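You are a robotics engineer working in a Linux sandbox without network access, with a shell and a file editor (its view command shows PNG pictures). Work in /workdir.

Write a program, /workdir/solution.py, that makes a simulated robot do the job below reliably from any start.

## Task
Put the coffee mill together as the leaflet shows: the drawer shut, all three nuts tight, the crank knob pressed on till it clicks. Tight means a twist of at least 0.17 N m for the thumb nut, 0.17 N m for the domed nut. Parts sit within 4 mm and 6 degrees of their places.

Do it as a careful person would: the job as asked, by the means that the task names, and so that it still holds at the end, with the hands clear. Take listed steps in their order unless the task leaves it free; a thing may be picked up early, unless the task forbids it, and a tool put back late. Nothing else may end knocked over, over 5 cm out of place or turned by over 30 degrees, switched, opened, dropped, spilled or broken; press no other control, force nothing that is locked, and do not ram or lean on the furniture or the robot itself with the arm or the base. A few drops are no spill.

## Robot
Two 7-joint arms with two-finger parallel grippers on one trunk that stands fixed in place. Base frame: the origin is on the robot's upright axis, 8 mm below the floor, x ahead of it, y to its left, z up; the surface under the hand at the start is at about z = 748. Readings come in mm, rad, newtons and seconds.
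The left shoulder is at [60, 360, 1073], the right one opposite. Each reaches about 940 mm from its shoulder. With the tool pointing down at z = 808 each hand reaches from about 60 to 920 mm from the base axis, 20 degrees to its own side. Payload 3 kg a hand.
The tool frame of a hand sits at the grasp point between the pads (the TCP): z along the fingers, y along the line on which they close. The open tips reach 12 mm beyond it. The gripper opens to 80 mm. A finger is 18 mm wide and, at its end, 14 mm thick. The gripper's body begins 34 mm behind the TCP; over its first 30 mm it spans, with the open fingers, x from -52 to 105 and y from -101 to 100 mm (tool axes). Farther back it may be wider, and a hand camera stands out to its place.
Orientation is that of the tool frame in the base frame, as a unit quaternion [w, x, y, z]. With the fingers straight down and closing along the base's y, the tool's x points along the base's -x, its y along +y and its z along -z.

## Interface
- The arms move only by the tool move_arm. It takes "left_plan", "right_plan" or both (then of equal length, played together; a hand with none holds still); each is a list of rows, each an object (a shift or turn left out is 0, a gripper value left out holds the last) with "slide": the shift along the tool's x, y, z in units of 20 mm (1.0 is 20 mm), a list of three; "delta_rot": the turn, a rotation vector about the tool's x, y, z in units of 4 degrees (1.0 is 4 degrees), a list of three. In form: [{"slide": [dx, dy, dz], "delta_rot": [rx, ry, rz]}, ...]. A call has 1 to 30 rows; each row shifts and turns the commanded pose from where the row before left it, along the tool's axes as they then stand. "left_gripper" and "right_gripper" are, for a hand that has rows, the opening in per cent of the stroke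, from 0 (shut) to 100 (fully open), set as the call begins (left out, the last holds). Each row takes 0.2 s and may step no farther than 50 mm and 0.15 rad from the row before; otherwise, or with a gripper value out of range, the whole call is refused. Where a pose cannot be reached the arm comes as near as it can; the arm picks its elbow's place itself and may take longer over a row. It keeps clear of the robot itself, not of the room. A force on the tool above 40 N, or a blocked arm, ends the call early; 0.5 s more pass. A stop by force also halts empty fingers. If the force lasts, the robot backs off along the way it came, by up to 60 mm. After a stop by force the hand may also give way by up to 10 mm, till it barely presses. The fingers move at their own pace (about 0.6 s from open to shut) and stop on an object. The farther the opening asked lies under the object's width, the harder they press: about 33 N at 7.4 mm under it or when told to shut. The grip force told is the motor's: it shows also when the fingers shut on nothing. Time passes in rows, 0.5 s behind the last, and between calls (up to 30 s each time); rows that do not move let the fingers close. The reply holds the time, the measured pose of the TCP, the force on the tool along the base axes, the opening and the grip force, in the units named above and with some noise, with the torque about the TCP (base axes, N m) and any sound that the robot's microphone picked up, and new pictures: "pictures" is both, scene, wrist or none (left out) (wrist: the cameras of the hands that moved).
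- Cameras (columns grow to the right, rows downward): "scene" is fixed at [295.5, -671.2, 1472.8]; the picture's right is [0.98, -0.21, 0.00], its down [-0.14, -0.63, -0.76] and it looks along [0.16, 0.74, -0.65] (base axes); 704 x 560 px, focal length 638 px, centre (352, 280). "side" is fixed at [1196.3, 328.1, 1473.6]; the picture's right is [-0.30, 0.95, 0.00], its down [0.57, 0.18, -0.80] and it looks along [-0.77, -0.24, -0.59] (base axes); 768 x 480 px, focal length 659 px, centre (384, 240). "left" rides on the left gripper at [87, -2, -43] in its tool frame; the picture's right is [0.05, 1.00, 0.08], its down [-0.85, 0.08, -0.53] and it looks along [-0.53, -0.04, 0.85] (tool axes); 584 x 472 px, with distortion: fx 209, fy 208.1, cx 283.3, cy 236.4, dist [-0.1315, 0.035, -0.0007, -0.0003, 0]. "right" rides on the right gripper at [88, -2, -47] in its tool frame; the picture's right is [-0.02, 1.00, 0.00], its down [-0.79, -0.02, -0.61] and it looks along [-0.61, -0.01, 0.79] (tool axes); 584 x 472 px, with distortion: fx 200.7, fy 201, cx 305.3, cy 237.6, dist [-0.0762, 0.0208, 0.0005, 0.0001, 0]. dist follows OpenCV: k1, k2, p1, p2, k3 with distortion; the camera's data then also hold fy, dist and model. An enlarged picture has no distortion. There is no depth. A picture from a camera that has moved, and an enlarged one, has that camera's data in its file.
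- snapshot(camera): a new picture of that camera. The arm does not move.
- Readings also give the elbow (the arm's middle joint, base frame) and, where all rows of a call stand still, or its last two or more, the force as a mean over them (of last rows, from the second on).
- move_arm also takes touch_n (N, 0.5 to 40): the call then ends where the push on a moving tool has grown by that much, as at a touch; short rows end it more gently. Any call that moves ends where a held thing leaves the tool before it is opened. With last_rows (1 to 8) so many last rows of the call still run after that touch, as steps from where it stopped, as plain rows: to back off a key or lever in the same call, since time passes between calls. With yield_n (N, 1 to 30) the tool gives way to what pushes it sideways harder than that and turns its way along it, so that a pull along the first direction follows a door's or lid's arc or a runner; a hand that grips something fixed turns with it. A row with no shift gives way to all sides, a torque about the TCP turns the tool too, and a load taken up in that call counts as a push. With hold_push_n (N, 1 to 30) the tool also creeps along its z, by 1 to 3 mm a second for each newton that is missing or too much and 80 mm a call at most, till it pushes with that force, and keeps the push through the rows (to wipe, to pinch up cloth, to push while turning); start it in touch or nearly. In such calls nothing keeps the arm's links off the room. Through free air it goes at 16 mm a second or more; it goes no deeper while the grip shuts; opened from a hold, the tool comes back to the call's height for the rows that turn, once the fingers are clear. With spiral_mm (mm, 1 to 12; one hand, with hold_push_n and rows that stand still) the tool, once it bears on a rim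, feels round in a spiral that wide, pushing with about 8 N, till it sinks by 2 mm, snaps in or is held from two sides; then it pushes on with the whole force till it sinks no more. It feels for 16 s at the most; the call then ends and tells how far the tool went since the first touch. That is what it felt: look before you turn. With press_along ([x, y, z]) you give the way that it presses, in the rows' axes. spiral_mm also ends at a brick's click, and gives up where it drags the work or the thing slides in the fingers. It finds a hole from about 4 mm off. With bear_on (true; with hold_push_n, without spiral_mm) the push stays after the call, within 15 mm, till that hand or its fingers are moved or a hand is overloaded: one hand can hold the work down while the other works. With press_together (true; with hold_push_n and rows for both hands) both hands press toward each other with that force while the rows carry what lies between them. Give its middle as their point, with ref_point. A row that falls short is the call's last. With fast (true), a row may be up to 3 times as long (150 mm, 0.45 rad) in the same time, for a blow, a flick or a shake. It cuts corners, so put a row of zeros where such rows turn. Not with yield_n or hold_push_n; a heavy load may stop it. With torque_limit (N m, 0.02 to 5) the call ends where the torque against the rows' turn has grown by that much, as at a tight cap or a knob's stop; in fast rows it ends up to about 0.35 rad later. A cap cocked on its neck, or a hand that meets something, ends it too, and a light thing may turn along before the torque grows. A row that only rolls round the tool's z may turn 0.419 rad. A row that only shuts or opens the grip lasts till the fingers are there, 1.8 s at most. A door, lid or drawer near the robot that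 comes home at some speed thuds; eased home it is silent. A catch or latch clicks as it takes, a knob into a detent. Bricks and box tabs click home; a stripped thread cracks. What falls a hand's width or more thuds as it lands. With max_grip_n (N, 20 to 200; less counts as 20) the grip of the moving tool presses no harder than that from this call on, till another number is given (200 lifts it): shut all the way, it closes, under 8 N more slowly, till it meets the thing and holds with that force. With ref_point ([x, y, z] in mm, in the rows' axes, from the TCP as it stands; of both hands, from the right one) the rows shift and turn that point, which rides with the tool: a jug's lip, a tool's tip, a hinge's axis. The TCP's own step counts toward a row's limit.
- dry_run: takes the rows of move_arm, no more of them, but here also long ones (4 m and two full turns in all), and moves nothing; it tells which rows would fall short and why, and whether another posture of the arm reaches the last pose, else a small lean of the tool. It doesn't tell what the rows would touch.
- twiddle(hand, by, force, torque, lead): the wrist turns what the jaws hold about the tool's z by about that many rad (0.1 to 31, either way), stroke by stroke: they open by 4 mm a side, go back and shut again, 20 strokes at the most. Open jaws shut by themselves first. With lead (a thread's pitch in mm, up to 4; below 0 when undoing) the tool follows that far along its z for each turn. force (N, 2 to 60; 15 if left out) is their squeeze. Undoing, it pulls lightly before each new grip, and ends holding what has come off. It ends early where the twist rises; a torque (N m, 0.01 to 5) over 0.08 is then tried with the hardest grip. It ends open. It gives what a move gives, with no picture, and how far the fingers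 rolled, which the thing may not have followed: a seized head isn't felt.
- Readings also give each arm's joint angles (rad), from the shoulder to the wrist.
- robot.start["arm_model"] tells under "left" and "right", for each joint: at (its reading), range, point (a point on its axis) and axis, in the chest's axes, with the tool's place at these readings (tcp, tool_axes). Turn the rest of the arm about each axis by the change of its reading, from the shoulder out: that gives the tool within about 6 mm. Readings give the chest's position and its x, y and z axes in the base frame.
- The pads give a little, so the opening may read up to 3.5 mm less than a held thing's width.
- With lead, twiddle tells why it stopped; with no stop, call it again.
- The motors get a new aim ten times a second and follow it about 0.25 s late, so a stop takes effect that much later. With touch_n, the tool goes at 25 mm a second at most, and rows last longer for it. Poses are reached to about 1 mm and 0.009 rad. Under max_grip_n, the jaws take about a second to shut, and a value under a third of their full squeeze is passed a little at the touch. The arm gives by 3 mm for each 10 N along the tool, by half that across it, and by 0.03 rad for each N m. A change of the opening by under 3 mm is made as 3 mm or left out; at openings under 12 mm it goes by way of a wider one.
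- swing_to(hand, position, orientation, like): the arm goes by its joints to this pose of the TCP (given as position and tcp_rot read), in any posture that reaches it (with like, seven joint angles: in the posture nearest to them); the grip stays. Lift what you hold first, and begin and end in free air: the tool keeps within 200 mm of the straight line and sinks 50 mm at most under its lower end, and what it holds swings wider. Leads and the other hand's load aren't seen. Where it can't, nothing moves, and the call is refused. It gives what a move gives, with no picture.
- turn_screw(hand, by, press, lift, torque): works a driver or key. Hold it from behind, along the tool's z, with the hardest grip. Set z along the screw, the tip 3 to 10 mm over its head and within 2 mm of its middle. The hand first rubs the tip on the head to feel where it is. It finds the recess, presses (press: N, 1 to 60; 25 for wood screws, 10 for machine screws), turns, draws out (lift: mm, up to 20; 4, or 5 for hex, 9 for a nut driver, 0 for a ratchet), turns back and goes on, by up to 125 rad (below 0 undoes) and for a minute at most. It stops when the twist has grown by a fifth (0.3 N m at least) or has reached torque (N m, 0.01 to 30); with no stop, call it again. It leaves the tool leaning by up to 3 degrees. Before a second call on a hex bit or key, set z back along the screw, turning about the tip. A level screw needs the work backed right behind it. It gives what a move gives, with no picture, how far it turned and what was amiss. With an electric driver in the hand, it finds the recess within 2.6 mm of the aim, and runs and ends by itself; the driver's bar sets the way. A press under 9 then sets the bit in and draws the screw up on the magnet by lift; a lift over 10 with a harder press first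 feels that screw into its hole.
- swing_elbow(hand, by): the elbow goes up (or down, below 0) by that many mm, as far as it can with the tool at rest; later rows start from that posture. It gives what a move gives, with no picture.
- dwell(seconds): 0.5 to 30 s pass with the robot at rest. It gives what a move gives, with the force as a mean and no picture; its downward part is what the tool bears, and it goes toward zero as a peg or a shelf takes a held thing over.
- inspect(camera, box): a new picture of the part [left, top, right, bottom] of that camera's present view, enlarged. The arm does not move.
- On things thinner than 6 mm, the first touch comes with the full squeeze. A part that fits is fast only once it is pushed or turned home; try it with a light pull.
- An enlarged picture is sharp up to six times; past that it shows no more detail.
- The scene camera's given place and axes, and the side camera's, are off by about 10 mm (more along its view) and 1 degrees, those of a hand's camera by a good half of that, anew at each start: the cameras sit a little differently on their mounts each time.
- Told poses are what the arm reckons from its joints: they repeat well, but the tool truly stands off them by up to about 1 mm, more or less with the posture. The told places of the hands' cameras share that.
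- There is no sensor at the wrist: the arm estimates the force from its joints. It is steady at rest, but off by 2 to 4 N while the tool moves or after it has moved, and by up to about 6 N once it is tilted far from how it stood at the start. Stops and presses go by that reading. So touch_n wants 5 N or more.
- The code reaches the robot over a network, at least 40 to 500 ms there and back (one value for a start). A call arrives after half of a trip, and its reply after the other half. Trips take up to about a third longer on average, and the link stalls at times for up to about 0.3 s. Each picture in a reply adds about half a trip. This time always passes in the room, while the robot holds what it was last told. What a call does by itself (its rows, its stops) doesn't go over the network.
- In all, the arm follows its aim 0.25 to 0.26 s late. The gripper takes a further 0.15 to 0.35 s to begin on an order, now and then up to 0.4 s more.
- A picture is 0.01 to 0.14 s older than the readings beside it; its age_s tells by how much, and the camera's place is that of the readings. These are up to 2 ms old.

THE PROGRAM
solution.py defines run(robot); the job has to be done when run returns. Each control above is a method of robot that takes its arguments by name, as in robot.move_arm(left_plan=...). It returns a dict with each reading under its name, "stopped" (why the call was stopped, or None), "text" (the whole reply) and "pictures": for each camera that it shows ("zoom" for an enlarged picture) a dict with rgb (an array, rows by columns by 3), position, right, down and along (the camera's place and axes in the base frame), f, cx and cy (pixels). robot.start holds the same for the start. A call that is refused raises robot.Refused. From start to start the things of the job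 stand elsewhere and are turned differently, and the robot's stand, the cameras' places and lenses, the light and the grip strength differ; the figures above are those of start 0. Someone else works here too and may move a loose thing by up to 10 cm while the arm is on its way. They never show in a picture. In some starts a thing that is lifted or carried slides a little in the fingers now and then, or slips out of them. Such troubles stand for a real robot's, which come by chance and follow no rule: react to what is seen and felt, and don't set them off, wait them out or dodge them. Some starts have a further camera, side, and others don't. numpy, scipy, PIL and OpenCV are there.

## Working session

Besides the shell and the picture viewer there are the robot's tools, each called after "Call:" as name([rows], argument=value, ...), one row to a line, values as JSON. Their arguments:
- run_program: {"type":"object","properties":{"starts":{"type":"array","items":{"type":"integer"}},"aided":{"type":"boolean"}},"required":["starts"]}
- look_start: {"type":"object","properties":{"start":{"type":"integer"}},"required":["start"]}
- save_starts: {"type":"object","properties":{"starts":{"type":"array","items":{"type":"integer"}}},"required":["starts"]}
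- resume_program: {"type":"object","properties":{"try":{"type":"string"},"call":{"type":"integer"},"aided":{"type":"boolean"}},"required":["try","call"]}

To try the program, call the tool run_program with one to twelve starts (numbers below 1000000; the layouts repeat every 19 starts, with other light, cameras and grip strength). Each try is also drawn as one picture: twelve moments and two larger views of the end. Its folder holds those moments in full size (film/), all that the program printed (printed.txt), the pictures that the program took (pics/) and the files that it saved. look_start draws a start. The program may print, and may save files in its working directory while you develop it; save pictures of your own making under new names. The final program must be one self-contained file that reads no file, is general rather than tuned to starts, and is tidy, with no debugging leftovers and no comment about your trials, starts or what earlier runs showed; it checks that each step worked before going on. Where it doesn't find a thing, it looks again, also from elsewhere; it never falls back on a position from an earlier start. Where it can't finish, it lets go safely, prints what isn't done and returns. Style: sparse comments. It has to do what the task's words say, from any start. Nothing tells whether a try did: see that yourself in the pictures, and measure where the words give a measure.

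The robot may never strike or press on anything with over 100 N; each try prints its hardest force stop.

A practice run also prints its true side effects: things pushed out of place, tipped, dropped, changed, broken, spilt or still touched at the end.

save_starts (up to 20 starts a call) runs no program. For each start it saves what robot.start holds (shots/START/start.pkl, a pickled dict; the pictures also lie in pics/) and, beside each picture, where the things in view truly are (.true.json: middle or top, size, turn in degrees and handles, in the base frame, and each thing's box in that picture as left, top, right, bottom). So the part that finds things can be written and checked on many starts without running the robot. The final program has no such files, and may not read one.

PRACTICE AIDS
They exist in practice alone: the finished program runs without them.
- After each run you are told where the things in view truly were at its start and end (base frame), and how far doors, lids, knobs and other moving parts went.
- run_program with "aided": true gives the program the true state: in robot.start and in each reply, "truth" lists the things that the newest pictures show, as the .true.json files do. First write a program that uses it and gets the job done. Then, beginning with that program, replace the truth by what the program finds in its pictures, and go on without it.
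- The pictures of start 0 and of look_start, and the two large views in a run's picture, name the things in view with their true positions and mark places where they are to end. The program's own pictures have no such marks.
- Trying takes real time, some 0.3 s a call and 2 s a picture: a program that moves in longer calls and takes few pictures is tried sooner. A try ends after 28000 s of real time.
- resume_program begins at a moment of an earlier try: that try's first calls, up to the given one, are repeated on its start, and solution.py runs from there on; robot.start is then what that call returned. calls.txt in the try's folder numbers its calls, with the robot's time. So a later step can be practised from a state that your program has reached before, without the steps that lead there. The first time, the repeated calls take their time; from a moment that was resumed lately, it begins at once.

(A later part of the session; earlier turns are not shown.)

```bash
cd /workdir && cat src/a_geom.py src/c_parts.py src/d_arm.py
```

```text
"""Puts the coffee mill together.

The parts are found by fitting models of their edges to pictures from the hand cameras. The program clears room for
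the case, then fits the parts in the leaflet's order. It checks each step by sight and feel, and where one has not
worked it finds the things again and repeats it.
"""
from collections import namedtuple
from copy import copy
from functools import partial
from itertools import islice

import cv2
import numpy as np
from scipy.spatial import cKDTree
from scipy.spatial.transform import Rotation

EX, EY, EZ = np.eye(3)
inv, norm = np.linalg.inv, np.linalg.norm


# ---------------------------------------------------------------- poses

def rot(vector):
    return cv2.Rodrigues(np.asarray(vector, float))[0]


def rotvec(R):
    return Rotation.from_matrix(R[:3, :3]).as_rotvec()


def pose(p=(0, 0, 0), R=None):
    T = np.eye(4)
    T[:3, 3] = p
    if R is not None:
        T[:3, :3] = R[:3, :3]
    return T


def shift(x=0.0, y=0.0, z=0.0):
    return pose((x, y, z))


def turn(axis, degrees):
    return pose(R=rot(np.asarray(axis) * np.radians(degrees)))


def apply(T, points):
    return np.asarray(points, float) @ T[:3, :3].T + T[:3, 3]


def unit(v):
    return v / np.maximum(norm(v, axis=-1, keepdims=True), 1e-12)


def wrap(degrees, period=360.0):
    return (degrees + period / 2) % period - period / 2


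def yaw_of(T):
    return np.degrees(np.arctan2(T[1, 0], T[0, 0]))


def angle(a, b):
    return np.degrees(np.arccos(np.clip(unit(a) @ unit(b), -1, 1)))


def nudge(T, d):
    """T shifted by d[:3] and turned about its own origin by d[3:] (degrees), in base axes."""
    return pose(T[:3, 3] + d[:3], rot(np.radians(d[3:6])) @ T[:3, :3])


# ---------------------------------------------------------------- meshes

class Mesh:
    """Triangles, and the edges between them that can show in a picture."""

    def __init__(self, vertices, triangles):
        self.V, self.F = np.asarray(vertices, float), np.asarray(triangles, int)
        self.sketches, self._edges, self._cloud = {}, None, None

    def __add__(self, other):
        return Mesh(np.vstack([self.V, other.V]), np.vstack([self.F, other.F + len(self.V)]))

    def moved(self, T):
        return Mesh(apply(T, self.V), self.F)

    def scaled(self, factor):
        return Mesh(self.V * factor, self.F)

    def box(self, margin=0.0):
        return np.c_[self.V.min(0) - margin, self.V.max(0) + margin].reshape(1, 6)

    def corners(self, margin=0.0):
        return block(*self.box(margin)[0]).V

    def cloud(self):
        """Points spread over the surface."""
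        if self._cloud is None:
            spacing = np.clip(np.ptp(self.V, axis=0).max() / 32, 3.0, 12.0)
            points = [self.V]
            for a, b, c in self.V[self.F]:
                n = int(max(norm(b - a), norm(c - a), norm(c - b)) / spacing) + 1
                i, j = np.triu_indices(n + 1)
                points.append(a + np.outer(i / n, b - a) + np.outer((j - i) / n, c - a))
            points = np.vstack(points)
            self._cloud = points[np.unique(np.round(points / spacing), axis=0, return_index=True)[1]]
        return self._cloud

    def edges(self):
        if self._edges is None:
            a, b, c = self.V[self.F].transpose(1, 0, 2)
            normals = unit(np.cross(b - a, c - a))
            pairs = np.sort(np.vstack([self.F[:, [0, 1]], self.F[:, [1, 2]], self.F[:, [2, 0]]]), axis=1)
            order = np.lexsort(pairs.T)
            pairs, face = pairs[order], order % len(self.F)
            twin = np.flatnonzero((pairs[1:] == pairs[:-1]).all(1))
            n1, n2 = normals[face[twin]], normals[face[twin + 1]]
            bend = (n1 * n2).sum(1)
            keep = bend < 0.99999
            self._edges = pairs[twin][keep], n1[keep], n2[keep], bend[keep] < 0.6
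        return self._edges


def loft(rings, closed=False):
    """A solid through rings of equally many points; a closed one has a bore instead of caps."""
    n, k = len(rings[0]), len(rings)
    i = np.arange(n)
    j = (i + 1) % n
    V, F = list(rings), []
    for lo in range(k if closed else k - 1):
        a, b = lo * n, (lo + 1) % k * n
        F += [np.c_[a + i, a + j, b + j], np.c_[a + i, b + j, b + i]]
    if not closed:
        V += [rings[0].mean(0)[None], rings[-1].mean(0)[None]]
        F += [np.c_[0 * i + k * n, j, i], np.c_[0 * i + k * n + 1, (k - 1) * n + i, (k - 1) * n + j]]
    return Mesh(np.vstack(V), np.vstack(F))


def circle(r, z, n=36, phase=0.0):
    a = (np.arange(n) + phase) * 2 * np.pi / n
    return np.c_[r * np.cos(a), r * np.sin(a), np.full(n, float(z))]


def lathe(*profile, closed=False, n=36):
    return loft([circle(r, z, n) for r, z in profile], closed)


def oblong(x0, x1, y0, y1, z):
    return np.array([[x1, y1, z], [x0, y1, z], [x0, y0, z], [x1, y0, z]], float)


def block(x0, x1, y0, y1, z0, z1):
    return loft([oblong(x0, x1, y0, y1, z0), oblong(x0, x1, y0, y1, z1)])


def frame(a, b, z, n=32):
    """n points round a rectangle of half sizes a and b, in step with those of a circle."""
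    p = circle(1.0, z, n)
    p[:, :2] *= [a, b] / np.abs(p[:, :2]).max(1, keepdims=True)
    return p


def holed_plate(a, b, r, z0, z1):
    return loft([frame(a, b, z0), frame(a, b, z1), circle(r, z1, 32), circle(r, z0, 32)], closed=True)


# ---------------------------------------------------------------- the mill (nominal mm; each start has its own scale)

CASE_TOP, CASE_FRONT, CASE_FLOOR, CASE_LEDGE = 95.0, 56.9, 11.6, 66.3
STUD_X, STUD_SHOULDER, STUD_TOP = 59.1, 143.4, 162.0
SPINDLE_SHOULDER = 110.6
DRAWER_HALF, DRAWER_KNOB = 39.55, (0, -23.0, 23.8)
LID_KNOB_Y, CRANK_PIN_X, REST_TOP = 30.45, 85.9, 13.3


def segment(r, y, z, n=25):
    a = np.linspace(np.arcsin(y / r), np.pi - np.arcsin(y / r), n)
    return np.c_[r * np.cos(a), r * np.sin(a), np.full(n, z)]


def cog(z):
    a = np.radians(np.arange(4)[:, None] * 90 + 3.75 * np.array([2, 3, 6, 7, 9, 10, 14, 15, 17, 18, 21, 22])).ravel()
    r = np.tile([17.5, 19.0, 19.0, 17.5], 12)
    return np.c_[r * np.cos(a), r * np.sin(a), np.full(48, z)]


def square_hole():
    return block(-3.55, 3.55, -3.55, 3.55, 7.4, 7.52)


def case_mesh():
    def face(a, z0, z1, y):
        return np.array([[a, y, z1], [a, y, z0], [-a, y, z0], [-a, y, z1]])

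    stud = lathe((5.24, CASE_TOP), (5.24, STUD_SHOULDER), (2.85, STUD_SHOULDER), (2.85, 160.5), (1.9, STUD_TOP), n=20)
    walls = loft([face(40.66, 11.42, 53.46, 48), face(40.66, 11.42, 53.46, -CASE_FRONT),
                  face(64.5, 11.41, 84.25, -CASE_FRONT), face(64.5, 11.41, 84.25, CASE_FRONT)])
    return (block(-73.8, 73.8, -CASE_LEDGE, CASE_LEDGE, 0.9, 11.4) + walls + holed_plate(72.2, 62.65, 23.4, 84.25, CASE_TOP)
            + block(-23.85, 23.85, -CASE_FRONT - 0.1, -CASE_FRONT, 63.6, 76.6)
            + stud.moved(shift(STUD_X)) + stud.moved(shift(-STUD_X)))


def part_meshes():
    hole, rail = lathe((3.43, -0.02), (3.43, 7.27), n=24), block(-3.7, 3.7, -46, 46, 4, REST_TOP)
    return {
        'case': case_mesh(),
        'drawer': loft([oblong(-39.55, 39.55, 0, 101.1, 0), oblong(-39.55, 39.55, 0, 101.1, 40.1),
                        oblong(-35.58, 35.58, 0.1, 97.1, 40.1), oblong(-35.58, 35.58, 0.1, 97.1, 3.5)])
        + block(-45.17, 45.17, -7.8, 0.2, 0.7, 45.8)
        + lathe((4.1, 7.8), (4.1, 19.5), (9.55, 19.5), (9.55, 27.6), n=24).moved(shift(z=23.8) @ turn(EX, 90)),
        'ring': lathe((22.88, 0.2), (22.88, 21.4), (26.7, 21.4), (26.7, 31.8), (17.9, 31.8), (17.9, 0.2), closed=True),
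        'spindle': lathe((2.4, 0), (2.4, 7.3), (15.3, 7.3), (15.3, 13.5), (6.5, 41.3), (4.73, 41.3), (4.73, SPINDLE_SHOULDER), n=24)
        + block(-3.15, 3.15, -3.15, 3.15, SPINDLE_SHOULDER, 128.6) + lathe((2.83, 128.6), (2.83, 138.5), (1.85, 140), n=20),
        'hopper': lathe((30.47, 0.5), (30.47, 13.5), (49.5, 38.45), (49.5, 47.5), (46.6, 47.5), (46.6, 39.5),
                        (25.86, 11.2), (27.2, 10.6), (27.2, 0.5), closed=True, n=60),
        'bridge': block(-70.45, 70.45, -10.4, 10.4, 0, 7.25) + lathe((5.2, -0.02), (5.2, 7.27), n=24)
        + hole.moved(shift(STUD_X)) + hole.moved(shift(-STUD_X)),
        'thumb nut': lathe((7.5, 0), (7.5, 2.9), (11.8, 2.9), (11.8, 12), (9.5, 12.65), (4, 12.65), (3.2, 11.88))
        + lathe((3.2, 11), (3.2, 11.9)),
        'lid': loft([segment(45.55, 12.35, 0), segment(45.55, 12.35, 6.05)])
        + loft([segment(50.8, 11.6, 6.05), segment(50.8, 11.6, 8.45)])
        + lathe((4.66, 8.45), (4.66, 11.3), (6.65, 13.3), (6.65, 22.3), (5.15, 23.8), n=24).moved(shift(y=LID_KNOB_Y)),
        'sleeve': lathe((8.6, 0), (8.6, 12.65), (5.5, 12.65), (5.2, 0), closed=True),
        'setting ring': loft([cog(0), cog(7.5)]) + square_hole(),
        'crank': block(-10.32, 10.32, -10.32, 10.32, 0, 10.6) + block(-3.62, 3.62, -3.62, 3.62, -0.02, 10.62)
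        + block(10.32, 93.3, -6.55, 6.55, 0.9, 6.4)
        + lathe((3.8, 6.4), (3.8, 23.7), (2.8, 24.7), n=20).moved(shift(CRANK_PIN_X)),
        'domed nut': lathe((7.47, 0), (7.47, 3.15), (10.9, 3.15), (10.9, 12.25), (7.5, 12.65), (7.5, 15.15),
                           (3.65, 18.55)),
        'knob': lathe((4.6, 12), (4.6, 0), (10.43, 0), (10.43, 17.73))
        + lathe((10.5, 17.73), (15.07, 23.7), (15.07, 34.2), (12.7, 37.55), (6.2, 39.9)),
        'rest': block(-66.5, 66.5, -47, 47, 0, 4) + rail.moved(shift(40.5)) + rail.moved(shift(-40.5)),
        'holder': block(-28.6, 28.6, -28.6, 28.6, 0, 5) + lathe((22.9, 5), (22.9, 22.7), (16.5, 22.7), (16.5, 10.5)),
    }


def leaflet_meshes(width):
    """The lower rim of the leaning leaflet, by which it is found, and the room that it takes up."""
    a = width / 2
    bars = block(-a, a, 0, 2, 0, 1), block(-a, 2 - a, 2, 130, 0, 1), block(a - 2, a, 2, 130, 0, 1)
    solid = loft([oblong(-a - 10, a + 10, 0, 0.95 * a, 0), oblong(-a - 10, a + 10, 0.93 * a, 0.95 * a, 1.29 * a)])
    return [bar.moved(turn(EX, 54)) for bar in bars], solid


ROUND = 24
TURNS = {'case': 1, 'drawer': 1, 'spindle': 4, 'bridge': 2, 'lid': 1, 'setting ring': 4, 'crank': 1,
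         'rest': 2, 'holder': 4}
# the ways in which a part can lie, other than upright
TIPPED = {
    'drawer': [turn(EY, 90), turn(EY, -90), turn(EX, 183.2), turn(EX, -90)],
    'ring': [turn(EY, 79.8), turn(EY, 180)],
    'spindle': [turn(EY, 95.7)],
    'hopper': [turn(EY, 63.4), turn(EY, 180)],
    'bridge': [turn(EX, 90)],
    'thumb nut': [turn(EY, 90), turn(EY, 180)],
    'lid': [*(turn(EX, tilt) for tilt in (132, -134.5, 180, 83)), *(turn(unit([-0.3, y, 0]), 150.5) for y in (-0.39, 0.39))],
    'sleeve': [turn(EY, 90)],
    'setting ring': [turn(EY, 90) @ turn(EZ, roll) for roll in (0, 10, 20)],
    'crank': [turn(EX, 90), turn(EX, -90), turn(EY, 190.2)],
    'domed nut': [turn(EY, 90), turn(EY, 139)],
    'knob': [turn(EY, tilt) for tilt in (78.9, 99, 125, 180)],
    'holder': [turn(EY, 180)],
}
# the ranges of log(red / green), log(green / blue) and log(brightness)
BRASS, STEEL = ((-0.1, 0.7, 3.3), (0.55, 3.0, 5.1)), ((-0.2, -0.15, 4.0), (0.3, 0.42, 5.5))
IRON, WOOD = ((-0.5, -0.25, 2.0), (0.35, 0.45, 3.8)), ((0.05, 0.15, 3.5), (0.55, 1.2, 5.3))
STUFF = {'ring': STEEL, 'spindle': STEEL, 'sleeve': STEEL, 'bridge': IRON, 'crank': IRON, 'lid': BRASS, 'thumb nut': BRASS,
         'setting ring': BRASS, 'domed nut': BRASS, 'hopper': ((0.6, -0.3, 2.8), (2.2, 1.6, 4.5))}
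# where a part that lies on a wrong side can be pinched: x, y, z, its width there and the yaw of the pads
WAISTS = {'drawer': [(*DRAWER_KNOB, 18.6, -90)], 'ring': [(0, 0, 25.0, 53.0, 0)], 'hopper': [(0, 0, 7.0, 60.6, 0)],
          'thumb nut': [(0, 0, 6.0, 23.0, 0)], 'sleeve': [(0, 0, 6.3, 16.6, 0)], 'domed nut': [(0, 0, 7.7, 21.4, 0)],
          'setting ring': [(0, 0, 3.7, 37.3, yaw) for yaw in (0, 30, 60)], 'knob': [(0, 0, 9.0, 20.5, 0)],
          'crank': [(70, 0, 3.6, 13.1, 0), (CRANK_PIN_X, 0, 20.0, 7.2, 90), (CRANK_PIN_X, 0, 20.0, 7.2, -90)]}
# the heights at which a fallen part may come to lie in or on another thing
PERCHES = {'case': CASE_TOP, 'drawer': 3.5, 'lid': 8.45, 'rest': 4.0}
LEANING_SPINDLE = shift(-5.4, 0, 61.6) @ turn(EY, 22.5)
LOOK_ALIKE = {'thumb nut': 'domed nut', 'domed nut': 'thumb nut'}

# seat: the part's pose on the case; depth: its way in from the first contact; release: how far short of the seat the
# hand lets it go; slack: how far short it may come to rest; spread, play: how widely it is shifted and turned while
# feeling for its way in; host: what it is threaded onto
Fitting = namedtuple('Fitting', 'kind seat depth release slack spread play host', defaults=(0.0, 2.2, 1.0, 0.0, None))
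LEAFLET = [
    Fitting('drawer', shift(0, -CASE_FRONT, CASE_FLOOR), 101.0, release=59.0, slack=82.0),
    Fitting('ring', shift(z=74.5), 20.5),
    Fitting('spindle', shift(z=54.2), 52.0, spread=1.6),
    Fitting('hopper', shift(z=CASE_TOP), 10.4),
    Fitting('bridge', shift(z=STUD_SHOULDER), 50.5, release=8.0, play=1.0, host='spindle'),
    Fitting('thumb nut', shift(STUD_X, 0, 150.8), 11.7, slack=8.8, spread=2.0),
    Fitting('thumb nut', shift(-STUD_X, 0, 150.8), 11.7, slack=8.8, spread=2.0),
    Fitting('lid', shift(z=136.4), 14.0),
    Fitting('lid', shift(z=136.4) @ turn(EZ, 180), 14.0),
    Fitting('sleeve', shift(z=150.8), 43.2, host='spindle'),
    Fitting('setting ring', shift(z=164.8), 29.2, play=7.0, host='spindle'),
    Fitting('crank', shift(z=172.2), 21.8, play=7.0, host='spindle'),
    Fitting('domed nut', shift(z=182.8), 11.2, slack=8.8, spread=2.0, host='spindle'),
    Fitting('knob', shift(CRANK_PIN_X, 0, 180.1), 16.8, slack=10.0, spread=2.0, host='crank'),
]

# G: the tool's pose in the part's frame; exact: whether the part can be fitted from this grip
Grip = namedtuple('Grip', 'G width cost exact')
DOWN = pose(R=np.diag([-1.0, 1.0, -1.0]))
AT_DRAWER_KNOB = pose(DRAWER_KNOB) @ turn(EZ, -90) @ turn(EY, 41) @ DOWN @ shift(-3, 0, -6.5)


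def slant(grip):
    return angle(-grip.G[:3, 2], EZ)


def pinches(kind, scale):
    return [Grip(pose(np.array(point) * scale) @ turn(EZ, side) @ turn(EY, pitch) @ turn(EZ, yaw) @ DOWN @ shift(aside, 0, -7.5),
                 width * scale, 0.0, False) for *point, width, side in WAISTS.get(kind, [])
            for pitch in range(20, 91 if point[0] == CRANK_PIN_X else 166, 5) for yaw in (0, 180) for aside in (-3.5, 3.5)]


def part_grips(scale):
    def grips(point, width, yaws=(0,), exact=15, roll=0, cost=0.0, pitches=(0, -15, 15, -26, 26, -36, 36, -45, 45)):
        return [Grip(pose(np.array(point) * scale) @ turn(EX, roll) @ turn(EZ, yaw) @ turn(EY, pitch) @ DOWN,
                     width * scale, cost, abs(pitch) <= exact) for pitch in pitches for yaw in yaws]

    both, round_about, never = (0, 180), range(0, 360, 30), -1
    return {
        'case': [g for y in (-42.5, 42.5) for g in grips((0, y, 88), 41.3, both, pitches=(0,))],
        'drawer': [g for x in (-37.57, 37.57) for g in grips((x, 18, 40), 3.5, (90,), 20, pitches=(-20,))
                   + grips((x, 40, 38), 3.5, (90, -90), never)] + grips((0, 99.1, 38), 3.5, both, never, cost=2.0),
< truncated 4 characters >    'ring': grips((0, 0, 35.5), 52.6),
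        'spindle': grips((0, 0, 123), 6.4, exact=26) + grips((-7.6, 0, 96), 9.2, exact=51, pitches=(-51,))
        + [g for x in (-1, 1) for g in grips((4 * x, 0, 58), 9.0, exact=never, pitches=(96 * x, 76 * x))],
        'hopper': grips((0, 44.8, 35.5), 4.6, both, roll=-33),
        'bridge': grips((0, 0, 14.5), 20.7, exact=0),
        'thumb nut': grips((0, 0, 15), 22),
        'lid': grips((0, LID_KNOB_Y, 24.5), 12, round_about),
        'sleeve': grips((0, 0, 14.2), 16),
        'setting ring': grips((0, 0, 13.6), 37.3, (0, 30, 60), 0),
        'crank': grips((0, 0, 14.5), 20.6, both, 0) + grips((35, 0, 14), 13.1, both, never, cost=1.0)
        + grips((CRANK_PIN_X, 0, 21), 6, round_about, never, cost=3.0),
        'domed nut': grips((0, 0, 15.5), 21),
        'knob': grips((0, 0, 31), 29.3, pitches=(0, -15, 15)) + grips((-2.5, 0, 31.5), 29.3, exact=42, pitches=(-42,))
        + [g for x in (-1, 1) for g in grips((3 * x, 0, 29.5), 29.3, exact=never, pitches=(79 * x, 59 * x, 99 * x))]
        + grips((0, 7, 20), 39.3, both, never, -90, 2.0, (0,)),
    }


# ---------------------------------------------------------------- arms

TIP, SPAN = 12.0, 712.0
STILL = {'slide': [0.0, 0.0, 0.0]}
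WRIST_BOX = np.array([[-70, 88, -120, 120, -70, 62]])
FOREARM_BOX = np.array([[-300, 0, -120, 120, -58, 58]])


class Trouble(Exception):
    """A step did not work; the things named with it may no longer be where they were."""

    def __init__(self, message, *things):
        super().__init__(message)
        self.things = things


def hand_boxes(width):
    """The hand as boxes (x0, x1, y0, y1, z0, z1) in the tool frame."""
    w = width / 2
    finger = np.array([[-5.5, 5.5, w, w + 13.8, 9, TIP], [-8.8, 8.8, w, w + 14.2, -5, 9.5],
                       [-9.5, 9.5, w + 7, w + 22, -12, -5], [-10, 10, w + 12, w + 29, -19, -12],
                       [-10.5, 10.5, w + 15, w + 36, -35, -19]])
    other = finger[:, [0, 1, 3, 2, 4, 5]] * [1, 1, -1, -1, 1, 1]
    body = [[-21, 21, -102, 102, -56, -34], [-27, 27, -103, 103, -76, -56], [-33, 33, -112, 112, -130, -76],
            [-53, -20, -19, 19, -90, -36], [70, 110, -20, 18, -82, -38], [30, 80, -9, 7, -104, -62],
            [-62, 62, -85, 85, -165, -110], [-55, 55, -55, 55, -260, -165]]
    return np.vstack([finger, other, body])


def pads_mesh(width):
    def face(y):
        half = np.array([[5.4, y, 12.25], [7.7, y, 10.9], [8.77, y, 8.5], [8.77, y, -5.2]])
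        return np.vstack([half, half[::-1] * [-1, 1, 1]])

    pad = loft([face(width / 2), face(width / 2 + 9.45)])
    return pad + pad.moved(turn(EZ, 180))


def hand_mesh(width):
    """What the hand hides from its own camera, with a little to spare."""
    w = width / 2 - 0.25
    finger = (loft([oblong(-11, 11, w + 9, w + 42, -36), oblong(-11, 11, w + 10, w + 39, -24),
                    oblong(-9.5, 9.5, w + 7, w + 17, -5)]) + block(-9.2, 9.2, w, w + 15, -5.8, 11))
    return finger + finger.moved(turn(EZ, 180)) + block(-19, 22, -104, 104, -100, -32.5)


def tool_pose(p, yaw, lean=(0.0, 0.0, 0.0)):
    return pose(p, rot(lean)) @ turn(EZ, yaw) @ DOWN


def lean_and_yaw(T):
    down = -T[:3, 2]
    lean = unit(np.cross(EZ, down)) * np.radians(angle(EZ, down))
    return lean, yaw_of(pose(R=rot(-lean)) @ T @ DOWN)


def drawn_back(T, way):
    """The tool's pose moved upward in the plane of the pads."""
    return pose(way * unit(EZ - T[2, 1] * T[:3, 1])) @ T


def between(A, B, step, step_turn=0.13):
    """Poses along the straight way from A (left out) to B."""
    d, r = B[:3, 3] - A[:3, 3], rotvec(B[:3, :3] @ A[:3, :3].T)
    n = int(max(1, np.ceil(norm(d) / step), np.ceil(norm(r) / step_turn)))
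    return [pose(A[:3, 3] + d * t, rot(r * t) @ A[:3, :3]) for t in np.arange(1, n + 1) / n]


class Arm:
    def __init__(self, robot, side):
        self.robot, self.side = robot, side
        self.sign = 1 if side == 'left' else -1
        model = robot.start['arm_model'][side]
        self.chest = pose(robot.start['chest position'], np.array(robot.start['chest axes']).T)
        self.q_at, self.limits = np.array(model['at']), np.array(model['range'])
        self.pivots, self.axes = np.array(model['point']), unit(np.array(model['axis']))
        self.tool_at = pose(model['tcp'], np.array(model['tool_axes']).T)
        self.shoulder = apply(self.chest, self.pivots[0])
        # what the told poses are off by: in base axes, in the tool's and in the camera's
        self.drift = self.offset = self.mount = np.eye(4)
        self.read(robot.start)
        self.aim = self.T
        self.lens = robot.start['pictures'].get(side) or robot.snapshot(camera=side)['pictures'][side]
        self.bracket = inv(self.T) @ camera_pose(self.lens)
        self.load = self.grip = self.hold = self.bias = None
        self.bumps = []  # poses in which the hand was stopped

    def read(self, reply):
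        w, x, y, z = reply[self.side + '_tcp_rot']
        self.told = pose(reply[self.side + '_position'], Rotation.from_quat([x, y, z, w]).as_matrix())
        self.q = np.array(reply[self.side + '_joint angles'])
        self.elbow = np.array(reply[self.side + '_elbow'])
        self.force = np.array(reply[self.side + '_ft_force'])  #DEV
        self.torque = np.array(reply[self.side + '_torque'])  #DEV
        self.width = reply[self.side + '_grip_width']
        self.squeeze = reply[self.side + '_finger_force']
        self.stopped, self.text = reply['stopped'], reply['text']
        trace_reply(self, reply)  #DEV

    @property
    def T(self):
        return self.drift @ self.told @ self.offset

    @property
    def camera(self):
        """The camera's pose in the tool frame."""
        return inv(self.offset) @ self.bracket @ self.mount

    def chain(self, q):
        T, pivots, axes = self.chest, [], []
        for pivot, axis, a in zip(self.pivots, self.axes, q - self.q_at):
            pivots.append(apply(T, pivot))
            axes.append(T[:3, :3] @ axis)
            R = rot(axis * a)
            T = T @ pose(pivot - R @ pivot, R)
        return T @ self.tool_at, np.array(pivots), np.array(axes)

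    def bearing(self, p):
        return np.degrees(np.arctan2(p[1] - self.shoulder[1], p[0] - self.shoulder[0]))

    def easy_yaw(self, p):
        """The hand's yaw at p with the last joint in the middle of its range."""
        return self.bearing(p) + self.sign * np.degrees(self.limits[6].mean())

    def twist(self, T):
        return wrap(lean_and_yaw(T)[1] - self.easy_yaw(apply(T, [0, 0, -200])))

    def wrist(self, T):
        """The wrist's frame with the tool at T: x toward the hand, z as the tool's."""
        flange, z = apply(T, [0, 0, -207]), T[:3, 2]
        y = unit(np.cross(z, (flange - self.shoulder) * [1, 1, 0]))
        return pose(flange, np.c_[np.cross(y, z), y, z]) @ shift(-88)

    def bulk(self, T, opening):
        """The hand, the wrist and the forearm, as (boxes, pose)."""
        wrist = self.wrist(T)
        back = self.shoulder - wrist[:3, 3]
        bend = np.arccos(np.clip((393 ** 2 + back @ back - 327 ** 2) / (2 * 393 * norm(back)), -1, 1))
        rise = 90 - angle(back, EZ) + np.degrees(bend)
        forearm = pose(wrist[:3, 3]) @ turn(EZ, self.bearing(wrist[:3, 3])) @ turn(EY, rise)
        return [(hand_boxes(opening), T), (WRIST_BOX, wrist), (FOREARM_BOX, forearm)]

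    def strain(self, T):
        """How awkward it is to hold the tool at T; infinite where it is plainly out of reach."""
        flange = apply(T, [0, 0, -207]) - self.shoulder
        ahead = flange * [1, 1, 0]
        wrist = flange - 88 * unit(ahead - (ahead @ T[:3, 2]) * T[:3, 2])
        span, twist, lean = norm(wrist), abs(self.twist(T)), angle(-T[:3, 2], EZ)
        if not 235 < span < SPAN or norm(wrist[:2]) < 200 or twist > 140 or lean > 53:
            return np.inf
        bumps = sum(norm((B - T)[:2, 3]) < 40 and norm((B - T)[:3, :3]) < 0.5 for B in self.bumps)
        return (twist / 100) ** 4 + ((span - 460) / 215) ** 8 + lean / 8 + 5 * bumps

    def drawn_in(self, T, spare=5.0):
        """T moved level toward the shoulder as far as the arm needs to reach it."""
        wrist = self.wrist(T)[:3, 3] - self.shoulder
        excess = norm(wrist[:2]) - np.sqrt(max((SPAN - spare) ** 2 - wrist[2] ** 2, 0))
        return pose(-max(excess, 0) * unit(wrist * [1, 1, 0])) @ T

    def posture(self, T):
        """Joint angles, elbow up and well inside their ranges, that reach T; None if there are none."""
        q = np.array([-self.sign * np.radians(self.bearing(T[:3, 3])), 0.4, 0, 1.9, 0, 0.85,
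                      self.limits[6].mean() + self.sign * np.radians(self.twist(T))])
        ease = np.array([1, 1, 0.25, 1, 1, 1, 1])
        for _ in range(25):
            at, pivots, axes = self.chain(q)
            error = np.r_[(T[:3, 3] - at[:3, 3]) / 300, cv2.Rodrigues(T[:3, :3] @ at[:3, :3].T)[0].ravel()]
            if norm(error) < 3e-3:
                spare = np.minimum(q - self.limits[:, 0], self.limits[:, 1] - q)
                return q if (spare > [0.15, 0.1, 0.15, 0.12, 0.2, 0.2, 0.3]).all() and q[3] > 0.65 else None
            J = np.vstack([np.cross(axes, at[:3, 3] - pivots).T / 300, axes.T]) * ease
            step = ease * (J.T @ np.linalg.solve(J @ J.T + 2e-3 * np.eye(6), error))
            q = q + step * min(1.0, 0.5 / np.abs(step).max())
        return None

    def arc(self, A, B, step):
        """Poses from A to B that go round the arm's column and keep the last joint inside its range."""
        def state(T):
            yaw = self.easy_yaw(apply(T, [0, 0, -200])) + self.twist(T)
            return np.r_[self.bearing(T[:3, 3]), norm((T[:3, 3] - self.shoulder)[:2]), T[2, 3], yaw, lean_and_yaw(T)[0]]

        a, b = state(A), state(B)
        way = np.hypot(norm((b - a)[1:3]), np.radians(b[0] - a[0]) * max(a[1], b[1]))
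        n = int(max(way / step, (abs(b[3] - a[3]) + np.degrees(norm((b - a)[4:]))) / 7.5)) + 1
        column = shift(*self.shoulder[:2])
        return [tool_pose(apply(column @ turn(EZ, s[0]), [s[1], 0, s[2]]), s[3], s[4:])
                for s in np.linspace(a, b, n + 1)[1:]]

    def rows(self, rows, grip=None, **options):
        if grip is not None:
            options[self.side + '_gripper'] = float(np.clip(grip / 0.8, 0, 100))
        self.read(self.robot.move_arm(**{self.side + '_plan': rows}, **options))

    def follow(self, poses, rest=1, **options):
        """Moves through the poses; tells whether it got to the end without a stop."""
        rows = []
        for T in poses:
            step = self.offset @ inv(self.aim) @ T @ inv(self.offset)
            step[:3, 3] = step[:3, 3].round(1)  # the robot takes shifts in tenths of a millimetre
            rows.append({'slide': (step[:3, 3] / 20).tolist(), 'delta_rot': (np.degrees(rotvec(step)) / 4).tolist()})
            self.aim = pose((self.aim @ inv(self.offset) @ step @ self.offset)[:3, 3], T)
        rows += [STILL] * rest
        for k in range(0, len(rows), 30):
            self.rows(rows[k:k + 30], **options)
            if self.stopped or 'out of reach' in self.text:
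                self.aim = self.T
                return False
        return True

    def go(self, poses, **options):
        """Moves through free air."""
        if not self.follow(poses, **options) and (self.stopped or self.miss(poses[-1])[0] > 3):
            why = (self.stopped or 'out of reach').split(';')[0].split(': ')[-1].split(' (')[0]
            self.bumps += [] if 'left the tool' in why else [self.T]
            raise Trouble(f'the {self.side} arm stopped: {why}')

    def move(self, T, step=30.0, **options):
        self.go(between(self.aim, T, step), **options)

    def miss(self, T):
        return norm(T[:3, 3] - self.T[:3, 3]), np.degrees(norm(rotvec(inv(T) @ self.T)))

    def home_in(self, T, within=0.35, point=(0, 0, 0), tries=4):
        """Small corrections in free air, till a point that rides with the tool is where T puts it."""
        for k in range(tries):
            error = apply(T, point) - apply(self.T, point)
            if norm(error * [1, 1, 0.5]) < within and self.miss(T)[1] < 0.6:
                break
            self.aim = pose(error * (0.3 if k else 0.0)) @ self.T
            self.move(T)

    def touch(self, T, force=8.0, step=1.0):
        """Moves toward T; tells whether it met something on the way."""
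        return not self.follow(between(self.aim, T, step), touch_n=force)

    def fingers(self, width):
        self.rows([STILL] * 2, grip=width, max_grip_n=200)

    def holds_load(self):
        return max(self.grip.width - 5, 0.4 * self.grip.width) < self.width < self.grip.width + 10

    def raise_elbow(self):
        aside = (self.elbow - self.shoulder) @ self.wrist(self.T)[:3, 1]
        if abs(aside) > 110:
            try:
                self.read(self.robot.swing_elbow(hand=self.side, by=250))
            except self.robot.Refused:
                return
            print('  elbow', self.side, round(aside), round((self.elbow - self.shoulder) @ self.wrist(self.T)[:3, 1]), self.q, self.miss(self.aim))  #DEV
            self.aim = self.T

    def tangled(self):
        return np.abs(self.q[[2, 4]]).max() > 2.0 or np.minimum(self.q - self.limits[:, 0], self.limits[:, 1] - self.q).min() < 0.06

    def swing(self, T):
        """Goes by the joints to T, into the usual posture."""
        told = inv(self.drift) @ T @ inv(self.offset)
        orientation = np.roll(Rotation.from_matrix(told[:3, :3]).as_quat(), 1)
        self.read(self.robot.swing_to(hand=self.side, position=told[:3, 3].tolist(), orientation=orientation.tolist(),
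                                      like=self.posture(T).tolist()))
        self.aim = self.T

    def look(self, points):
        """An enlarged picture from the hand's camera that takes in the points."""
        lens = self.lens
        size = np.array(lens['rgb'].shape[1::-1])
        X = apply(inv(self.T @ self.camera), points)
        X = np.c_[np.clip(X[:, :2] / np.maximum(X[:, 2:], 1.0), -1.6, 1.6), np.ones(len(X))]
        K = np.array([[lens['f'], 0, lens['cx']], [0, lens.get('fy', lens['f']), lens['cy']], [0, 0, 1]])
        pixels = cv2.projectPoints(X, np.zeros(3), np.zeros(3), K, np.array(lens.get('dist', [0.0] * 5), float))[0][:, 0]
        lo, hi = np.clip([pixels.min(0), pixels.max(0)], 0, size)
        half = size / 2 * np.clip(((hi - lo) / size).max(), 1 / 6, 1)
        middle = np.clip((lo + hi) / 2, half, size - half)
        box = [int(round(v)) for v in (*(middle - half), *(middle + half))]
        reply = self.robot.inspect(camera=self.side, box=box)
        trace_picture(self, reply)  #DEV
        return self.view(reply['pictures']['zoom'], self.told, self.width)

    def view(self, picture, told, width):
        view = View(picture, [(hand_mesh(width), self.drift @ told @ self.offset)])
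        view.T, view.source = self.drift @ view.T @ self.mount, (picture, told, width)
        return view
```

```bash
cd /workdir && cat src/e_bench.py src/i_job.py
```

```text
# ---------------------------------------------------------------- what stands where

class Thing:
    def __init__(self, kind, mesh, T):
        self.kind, self.mesh, self.T = kind, mesh, T
        self.seated = False
        self.guesses = []  # where on the case it may have come to rest
        self.barred = ()  # places from which it has kept a hand
        self.leeway = 0.0  # grows each time that it is missed and then found in the same place

    @property
    def solid(self):
        return self.mesh, self.T

    @property
    def middle(self):
        return self.corners().mean(0)

    @property
    def size(self):
        return norm(np.ptp(self.mesh.V, axis=0))

    def corners(self, margin=0.0):
        return apply(self.T, self.mesh.corners(margin))

    def cloud(self):
        return apply(self.T, self.mesh.cloud())

    def encloses(self, points):
        p = apply(inv(self.T), points)
        return ((p > self.mesh.V.min(0) - 0.5) & (p < self.mesh.V.max(0) + 0.5)).all(1)

    def near(self, T, within=12.0):
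        return norm(apply(self.T - T, self.mesh.corners()), axis=1).max() < within

    def tipped(self):
        return self.kind != 'spindle' and angle(self.T[:3, 2], EZ) > (130 if self.kind == 'knob' else 40)

    def turns(self):
        n = TURNS.get(self.kind, ROUND)
        return [turn(EZ, 360 * k / n) for k in range(n)]


def box_gap(boxes, T, points, most=30.0):
    """The least distance of the points from boxes that stand at T."""
    lo, hi = boxes[:, ::2], boxes[:, 1::2]
    p = (points - T[:3, 3]) @ T[:3, :3]
    p = p[((p > lo.min(0) - most) & (p < hi.max(0) + most)).all(1)]
    for a, b in zip(lo, hi):
        near = p[(p[:, 2] > a[2] - most) & (p[:, 2] < b[2] + most)]
        if len(near):
            most = min(most, norm(np.maximum(np.maximum(a - near, near - b), 0), axis=1).min())
    return most


def box_floors(boxes, T):
    return T[2, 3] + np.minimum(boxes[:, ::2] * T[2, :3], boxes[:, 1::2] * T[2, :3]).sum(1)


# T: the part's pose, turned the way round that suits the grip; opening: of the fingers as they come or go
Hold = namedtuple('Hold', 'cost arm grip T opening')


class Bench:
    """The things on the table, and the ways for a hand to get at them."""

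    def __init__(self, robot):
        self.robot = robot
        self.arms = [Arm(robot, 'left'), Arm(robot, 'right')]
        self.table, self.middle, self.things, self.lost = 742.0, 110.0, [], []
        self.case = self.goal = self.ground = None
        self.roomy = self.closed = False
        self.posts = []  # the bearings from which a hand has set out to stop the crank
        self.patience = 0.0  # with a poor likeness; grows with each search of the whole table that finds nothing
        self.set_scale(1.0)

    @property
    def site(self):
        return self.case.T if self.goal is None else self.goal

    def set_scale(self, scale):
        self.scale, self.grips = scale, part_grips(scale)
        self.meshes = {kind: mesh.scaled(scale) for kind, mesh in part_meshes().items()}
        for thing in self.things:
            thing.mesh = self.meshes.get(thing.kind, thing.mesh)

    def sized(self, T):
        return pose(T[:3, 3] * self.scale, T)

    def on_case(self, T):
        return self.case.T @ self.sized(T)

    def part(self, kind):
        return next(t for t in self.things if t.kind == kind)

    def loose(self):
        return [t for t in self.things if t.kind in self.grips and t not in self.mill()]

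    def mill(self):
        return [self.case, *(t for t in self.things if t.seated)]

    def mill_mesh(self):
        return sum((t.mesh.moved(inv(self.case.T) @ t.T) for t in self.mill()[1:]), self.case.mesh)

    def shift_mill(self, T):
        move = T @ inv(self.case.T)
        for thing in self.mill():
            thing.T = move @ thing.T

    def cloud(self, *but):
        return np.vstack([np.zeros((0, 3))] + [t.cloud() for t in self.things if t not in but])

    def solids(self, near, *but):
        return [t.solid for t in self.things if t not in but and norm(t.middle - near) < 220]

    def room(self, arm, T, opening, cloud):
        """The gap between the arm, with its tool at T, and all else; the fingertips may come right down to the table."""
        gap = 30.0
        for boxes, at in arm.bulk(T, opening):
            floors = box_floors(boxes, at) - self.table
            tips = (boxes[:, 4] > -13) & (floors > 0.3)
            gap = box_gap(boxes, at, cloud, min(gap, floors[~tips].min()))
        return gap

    def other(self, arm):
        return self.arms[arm is self.arms[0]]

    def berth(self, arm, p):
        """Where a hand waits while the other works at p; None if there is no such place near the table."""
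        bearings = np.radians(np.arange(0, 61, 10)) * arm.sign
        places = arm.shoulder + np.c_[320 * np.cos(bearings), 320 * np.sin(bearings), 0 * bearings + 70]
        places = places[(np.abs(places[:, 1] - self.middle) < 660) | (bearings == 0)]
        gaps = np.minimum(norm((places - p)[:, :2], axis=1), 420)
        return tool_pose(places[gaps.argmax()], 0) if gaps.max() > 320 else None

    def reaches(self, arm, T):
        return self.berth(self.other(arm), T[:3, 3]) is not None and arm.posture(T) is not None

    def holds(self, thing, T, grips=None, arms=None, cloud=None):
        """For each arm and grip, the best way to have the hand on the thing when it stands at T."""
        cloud = self.cloud(thing) if cloud is None else cloud
        cloud = cloud[norm((cloud - T[:3, 3])[:, :2], axis=1) < 420]
        poses = [T @ S for S in thing.turns()]
        for grip in grips or (pinches(thing.kind, self.scale) if thing.tipped() else self.grips[thing.kind]):
            tools = np.array(poses) @ grip.G
            downward = np.flatnonzero((tools[:, 2, 2] < -0.6) & (np.abs(tools[:, 2, 1]) < 0.7))
            for arm in arms or self.arms:
                best = None
                for strain, k in sorted((arm.strain(tools[k]) + 6 * abs(tools[k, 2, 1]), k) for k in downward):
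                    if strain + grip.cost + 1 >= (best.cost if best else np.inf):
                        break
                    gap, spare = self.finger_room(arm, tools[k], grip.width, cloud)
                    cost = strain + grip.cost + 12 / np.clip(gap, 0.1, 12) + 14 / spare - 1
                    if gap > 2 and (not best or cost < best.cost) and self.comes_down(arm, tools[k], grip.width + spare, cloud):
                        best = Hold(cost, arm, grip, poses[k], grip.width + spare)
                if best:
                    yield best

    def comes_down(self, arm, tool, opening, cloud):
        """Whether the hand can come straight down to the tool's pose, past what overhangs."""
        boxes, above = hand_boxes(opening), drawn_back(tool, 20)
        high = cloud[cloud[:, 2] > max(self.table + 130, above[2, 3])]
        return (all(box_gap(boxes, shift(z=h) @ above, high, 6) > 5 for h in range(15, 190, 15))
                and all(self.reaches(arm, shift(z=h) @ tool) for h in (0, 110)))

    def finger_room(self, arm, tool, width, cloud):
        """The gap round the hand on its way to a grip, and how much wider than the grip the fingers may be."""
        for spare in (14.0, 7.0):
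            low = self.room(arm, tool, width + spare, cloud)
            gap = min(self.room(arm, drawn_back(tool, h), width + spare, cloud) for h in (4, 25)) if low > 0.8 else 0.0
            if gap > 4.5:
                break
        return gap, spare

    def travel(self, arm, T, opening=None):
        other = self.other(arm)
        berth = self.berth(other, T[:3, 3])
        if berth is None:
            raise Trouble('the hands would come too near each other')
        aside = other.sign * (other.T[1, 3] - berth[1, 3]) > -10 and norm((other.T[:3, 3] - other.shoulder)[:2]) < 345
        if not aside or other.T[2, 3] < berth[2, 3] - 10:
            self.fly(other, berth)
        self.fly(arm, T, opening)

    def fly(self, arm, T, opening=None):
        """Up, across above everything in the way, and down to T."""
        cloud = self.cloud(arm.load)
        width = max(arm.width, opening or 0)
        load, pace = (arm.load.mesh.box(), 0.55) if arm.load else (None, 1.0)

        def gap(P):
            hand = min(self.room(arm, P, width, cloud), box_gap(hand_boxes(0)[:10], P, cloud), P[2, 3] - TIP - self.table)
            if not arm.load:
                return hand
            return min(hand, box_gap(load, P @ arm.hold, cloud), box_floors(load, P @ arm.hold)[0] - self.table + 8)

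        start = arm.aim = arm.T
        for height in np.arange(min(start[2, 3], T[2, 3], self.table + 460), self.table + 480, 20):
            a, b = (arm.drawn_in(shift(z=height - P[2, 3]) @ P) if height > P[2, 3] else P for P in (start, T))
            across = arm.arc(a, b, 36 * pace)
            if all(gap(P) > 20 for P in [a, b, *across]):
                break
        rise = [*between(start, a, 25 * pace), a] if a is not start else []
        sink = [b, *between(b, T, 18)] if b is not T else []
        arm.go(rise + across + sink, grip=opening)
        if T[2, 3] > self.table + 200:
            arm.raise_elbow()
        if T[2, 3] > self.table + 350 and arm.tangled():
            arm.swing(T)

    def park(self):
        for arm in sorted(self.arms, key=lambda arm: arm.T[2, 3]):
            berth = self.berth(arm, self.other(arm).shoulder)
            if arm.miss(berth)[0] > 10:
                self.fly(arm, berth)

    def refit(self, thing, views, prior, reach, T=None, axes=None):
        T = thing.T if T is None else T
        return fit(thing.mesh, T, views, prior, reach, self.solids(apply(T, thing.mesh.corners().mean(0)), thing), axes)


# ---------------------------------------------------------------- the job

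class Job(Fitter):
    def free_hands(self):
        """Notes loads that are gone, and takes empty hands off whatever they are on."""
        for arm in self.arms:
            arm.rows([STILL] * 2)
            arm.aim = arm.T
            if arm.load and not arm.holds_load():
                thing, arm.load = arm.load, None
                if thing is not self.case:
                    thing.T = shift(*arm.T[:2, 3]) @ self.resting(thing, np.eye(4))
                self.lost.append(thing)
            if not arm.load and arm.squeeze > 5 and arm.width > 2:
                arm.fingers(arm.width + 7)
            if arm.load and arm.load is self.case:
                T = arm.T @ arm.hold
                self.set_down(Hold(0.0, arm, arm.grip, shift(*T[:2, 3], self.table) @ turn(EZ, yaw_of(T)), arm.width + 7))
                self.lost.append(self.case)
            elif arm.T[2, 3] < self.table + 290:
                arm.touch(arm.drawn_in(drawn_back(arm.T, 30)), 12, 4)
                arm.touch(arm.drawn_in(shift(z=50) @ arm.aim), 12, 5)
            if arm.tangled():
                arm.follow(between(arm.aim, shift(z=self.table + 380 - arm.T[2, 3]) @ arm.aim, 15))
                arm.swing(self.berth(arm, self.other(arm).shoulder))

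    def recover(self):
        self.free_hands()
        while self.lost:
            thing = self.lost[0]
            if any(arm.load is thing for arm in self.arms):
                self.put_aside(thing, self.picks(thing))
            before = thing.T
            self.find_again(thing)
            thing.leeway = min(thing.leeway + 0.06, 0.15) if thing.near(before, 3) else 0.0
            self.lost = [t for t in self.lost if t is not thing]

    def insist(self, step, *args):
        for attempt in range(10):
            try:
                if attempt:
                    self.recover()
                return step(*args)
            except Exception as trouble:
                print(f'{trouble}; trying again')
                on_trouble(self, trouble)  #DEV
                self.lost += getattr(trouble, 'things', ())
                last = trouble
        raise Trouble(str(last))

    def fit_part(self, fitting):
        thing = self.mount(fitting)
        finish = {'drawer': self.shut, 'thumb nut': self.tighten, 'domed nut': self.tighten, 'knob': self.press}
        if fitting.kind in finish:
            save(self, (15 - len(self.mill()) + 1, thing))  #DEV
            try:
                finish[fitting.kind](thing, fitting)
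            except Exception as trouble:
                print(traceback.format_exc() if not isinstance(trouble, Trouble) else '>'.join(f.name for f in traceback.extract_tb(trouble.__traceback__)))  #DEV
                thing.seated, thing.guesses = False, list(inv(self.case.T) @ self.halts(fitting))
                raise Trouble(str(trouble), self.case, thing)

    def assemble(self, undone):
        while undone:
            if undone[0].kind in ('ring', 'crank'):
                self.insist(self.clear_round)
            self.insist(self.fit_part, undone[0])
            if undone[0].kind in ('domed nut', 'knob'):
                self.insist(self.point_crank)
            undone.pop(0)
            save(self, (len(undone), None))  #DEV

    def withdraw(self):
        self.free_hands()
        self.unload()
        self.park()


def run(robot):
    job, undone = Job(robot), list(LEAFLET)
    try:
        job.insist(job.survey)
        job.insist(job.make_room)
        job.assemble(undone)
        print('The mill is put together.')
    except Trouble as trouble:
        print(f'Gave up: {trouble}. Not done: {", ".join(f.kind for f in undone)}.')
    try:
        job.insist(job.withdraw)
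    except Trouble as trouble:
        print(f'The hands are not clear: {trouble}.')
```

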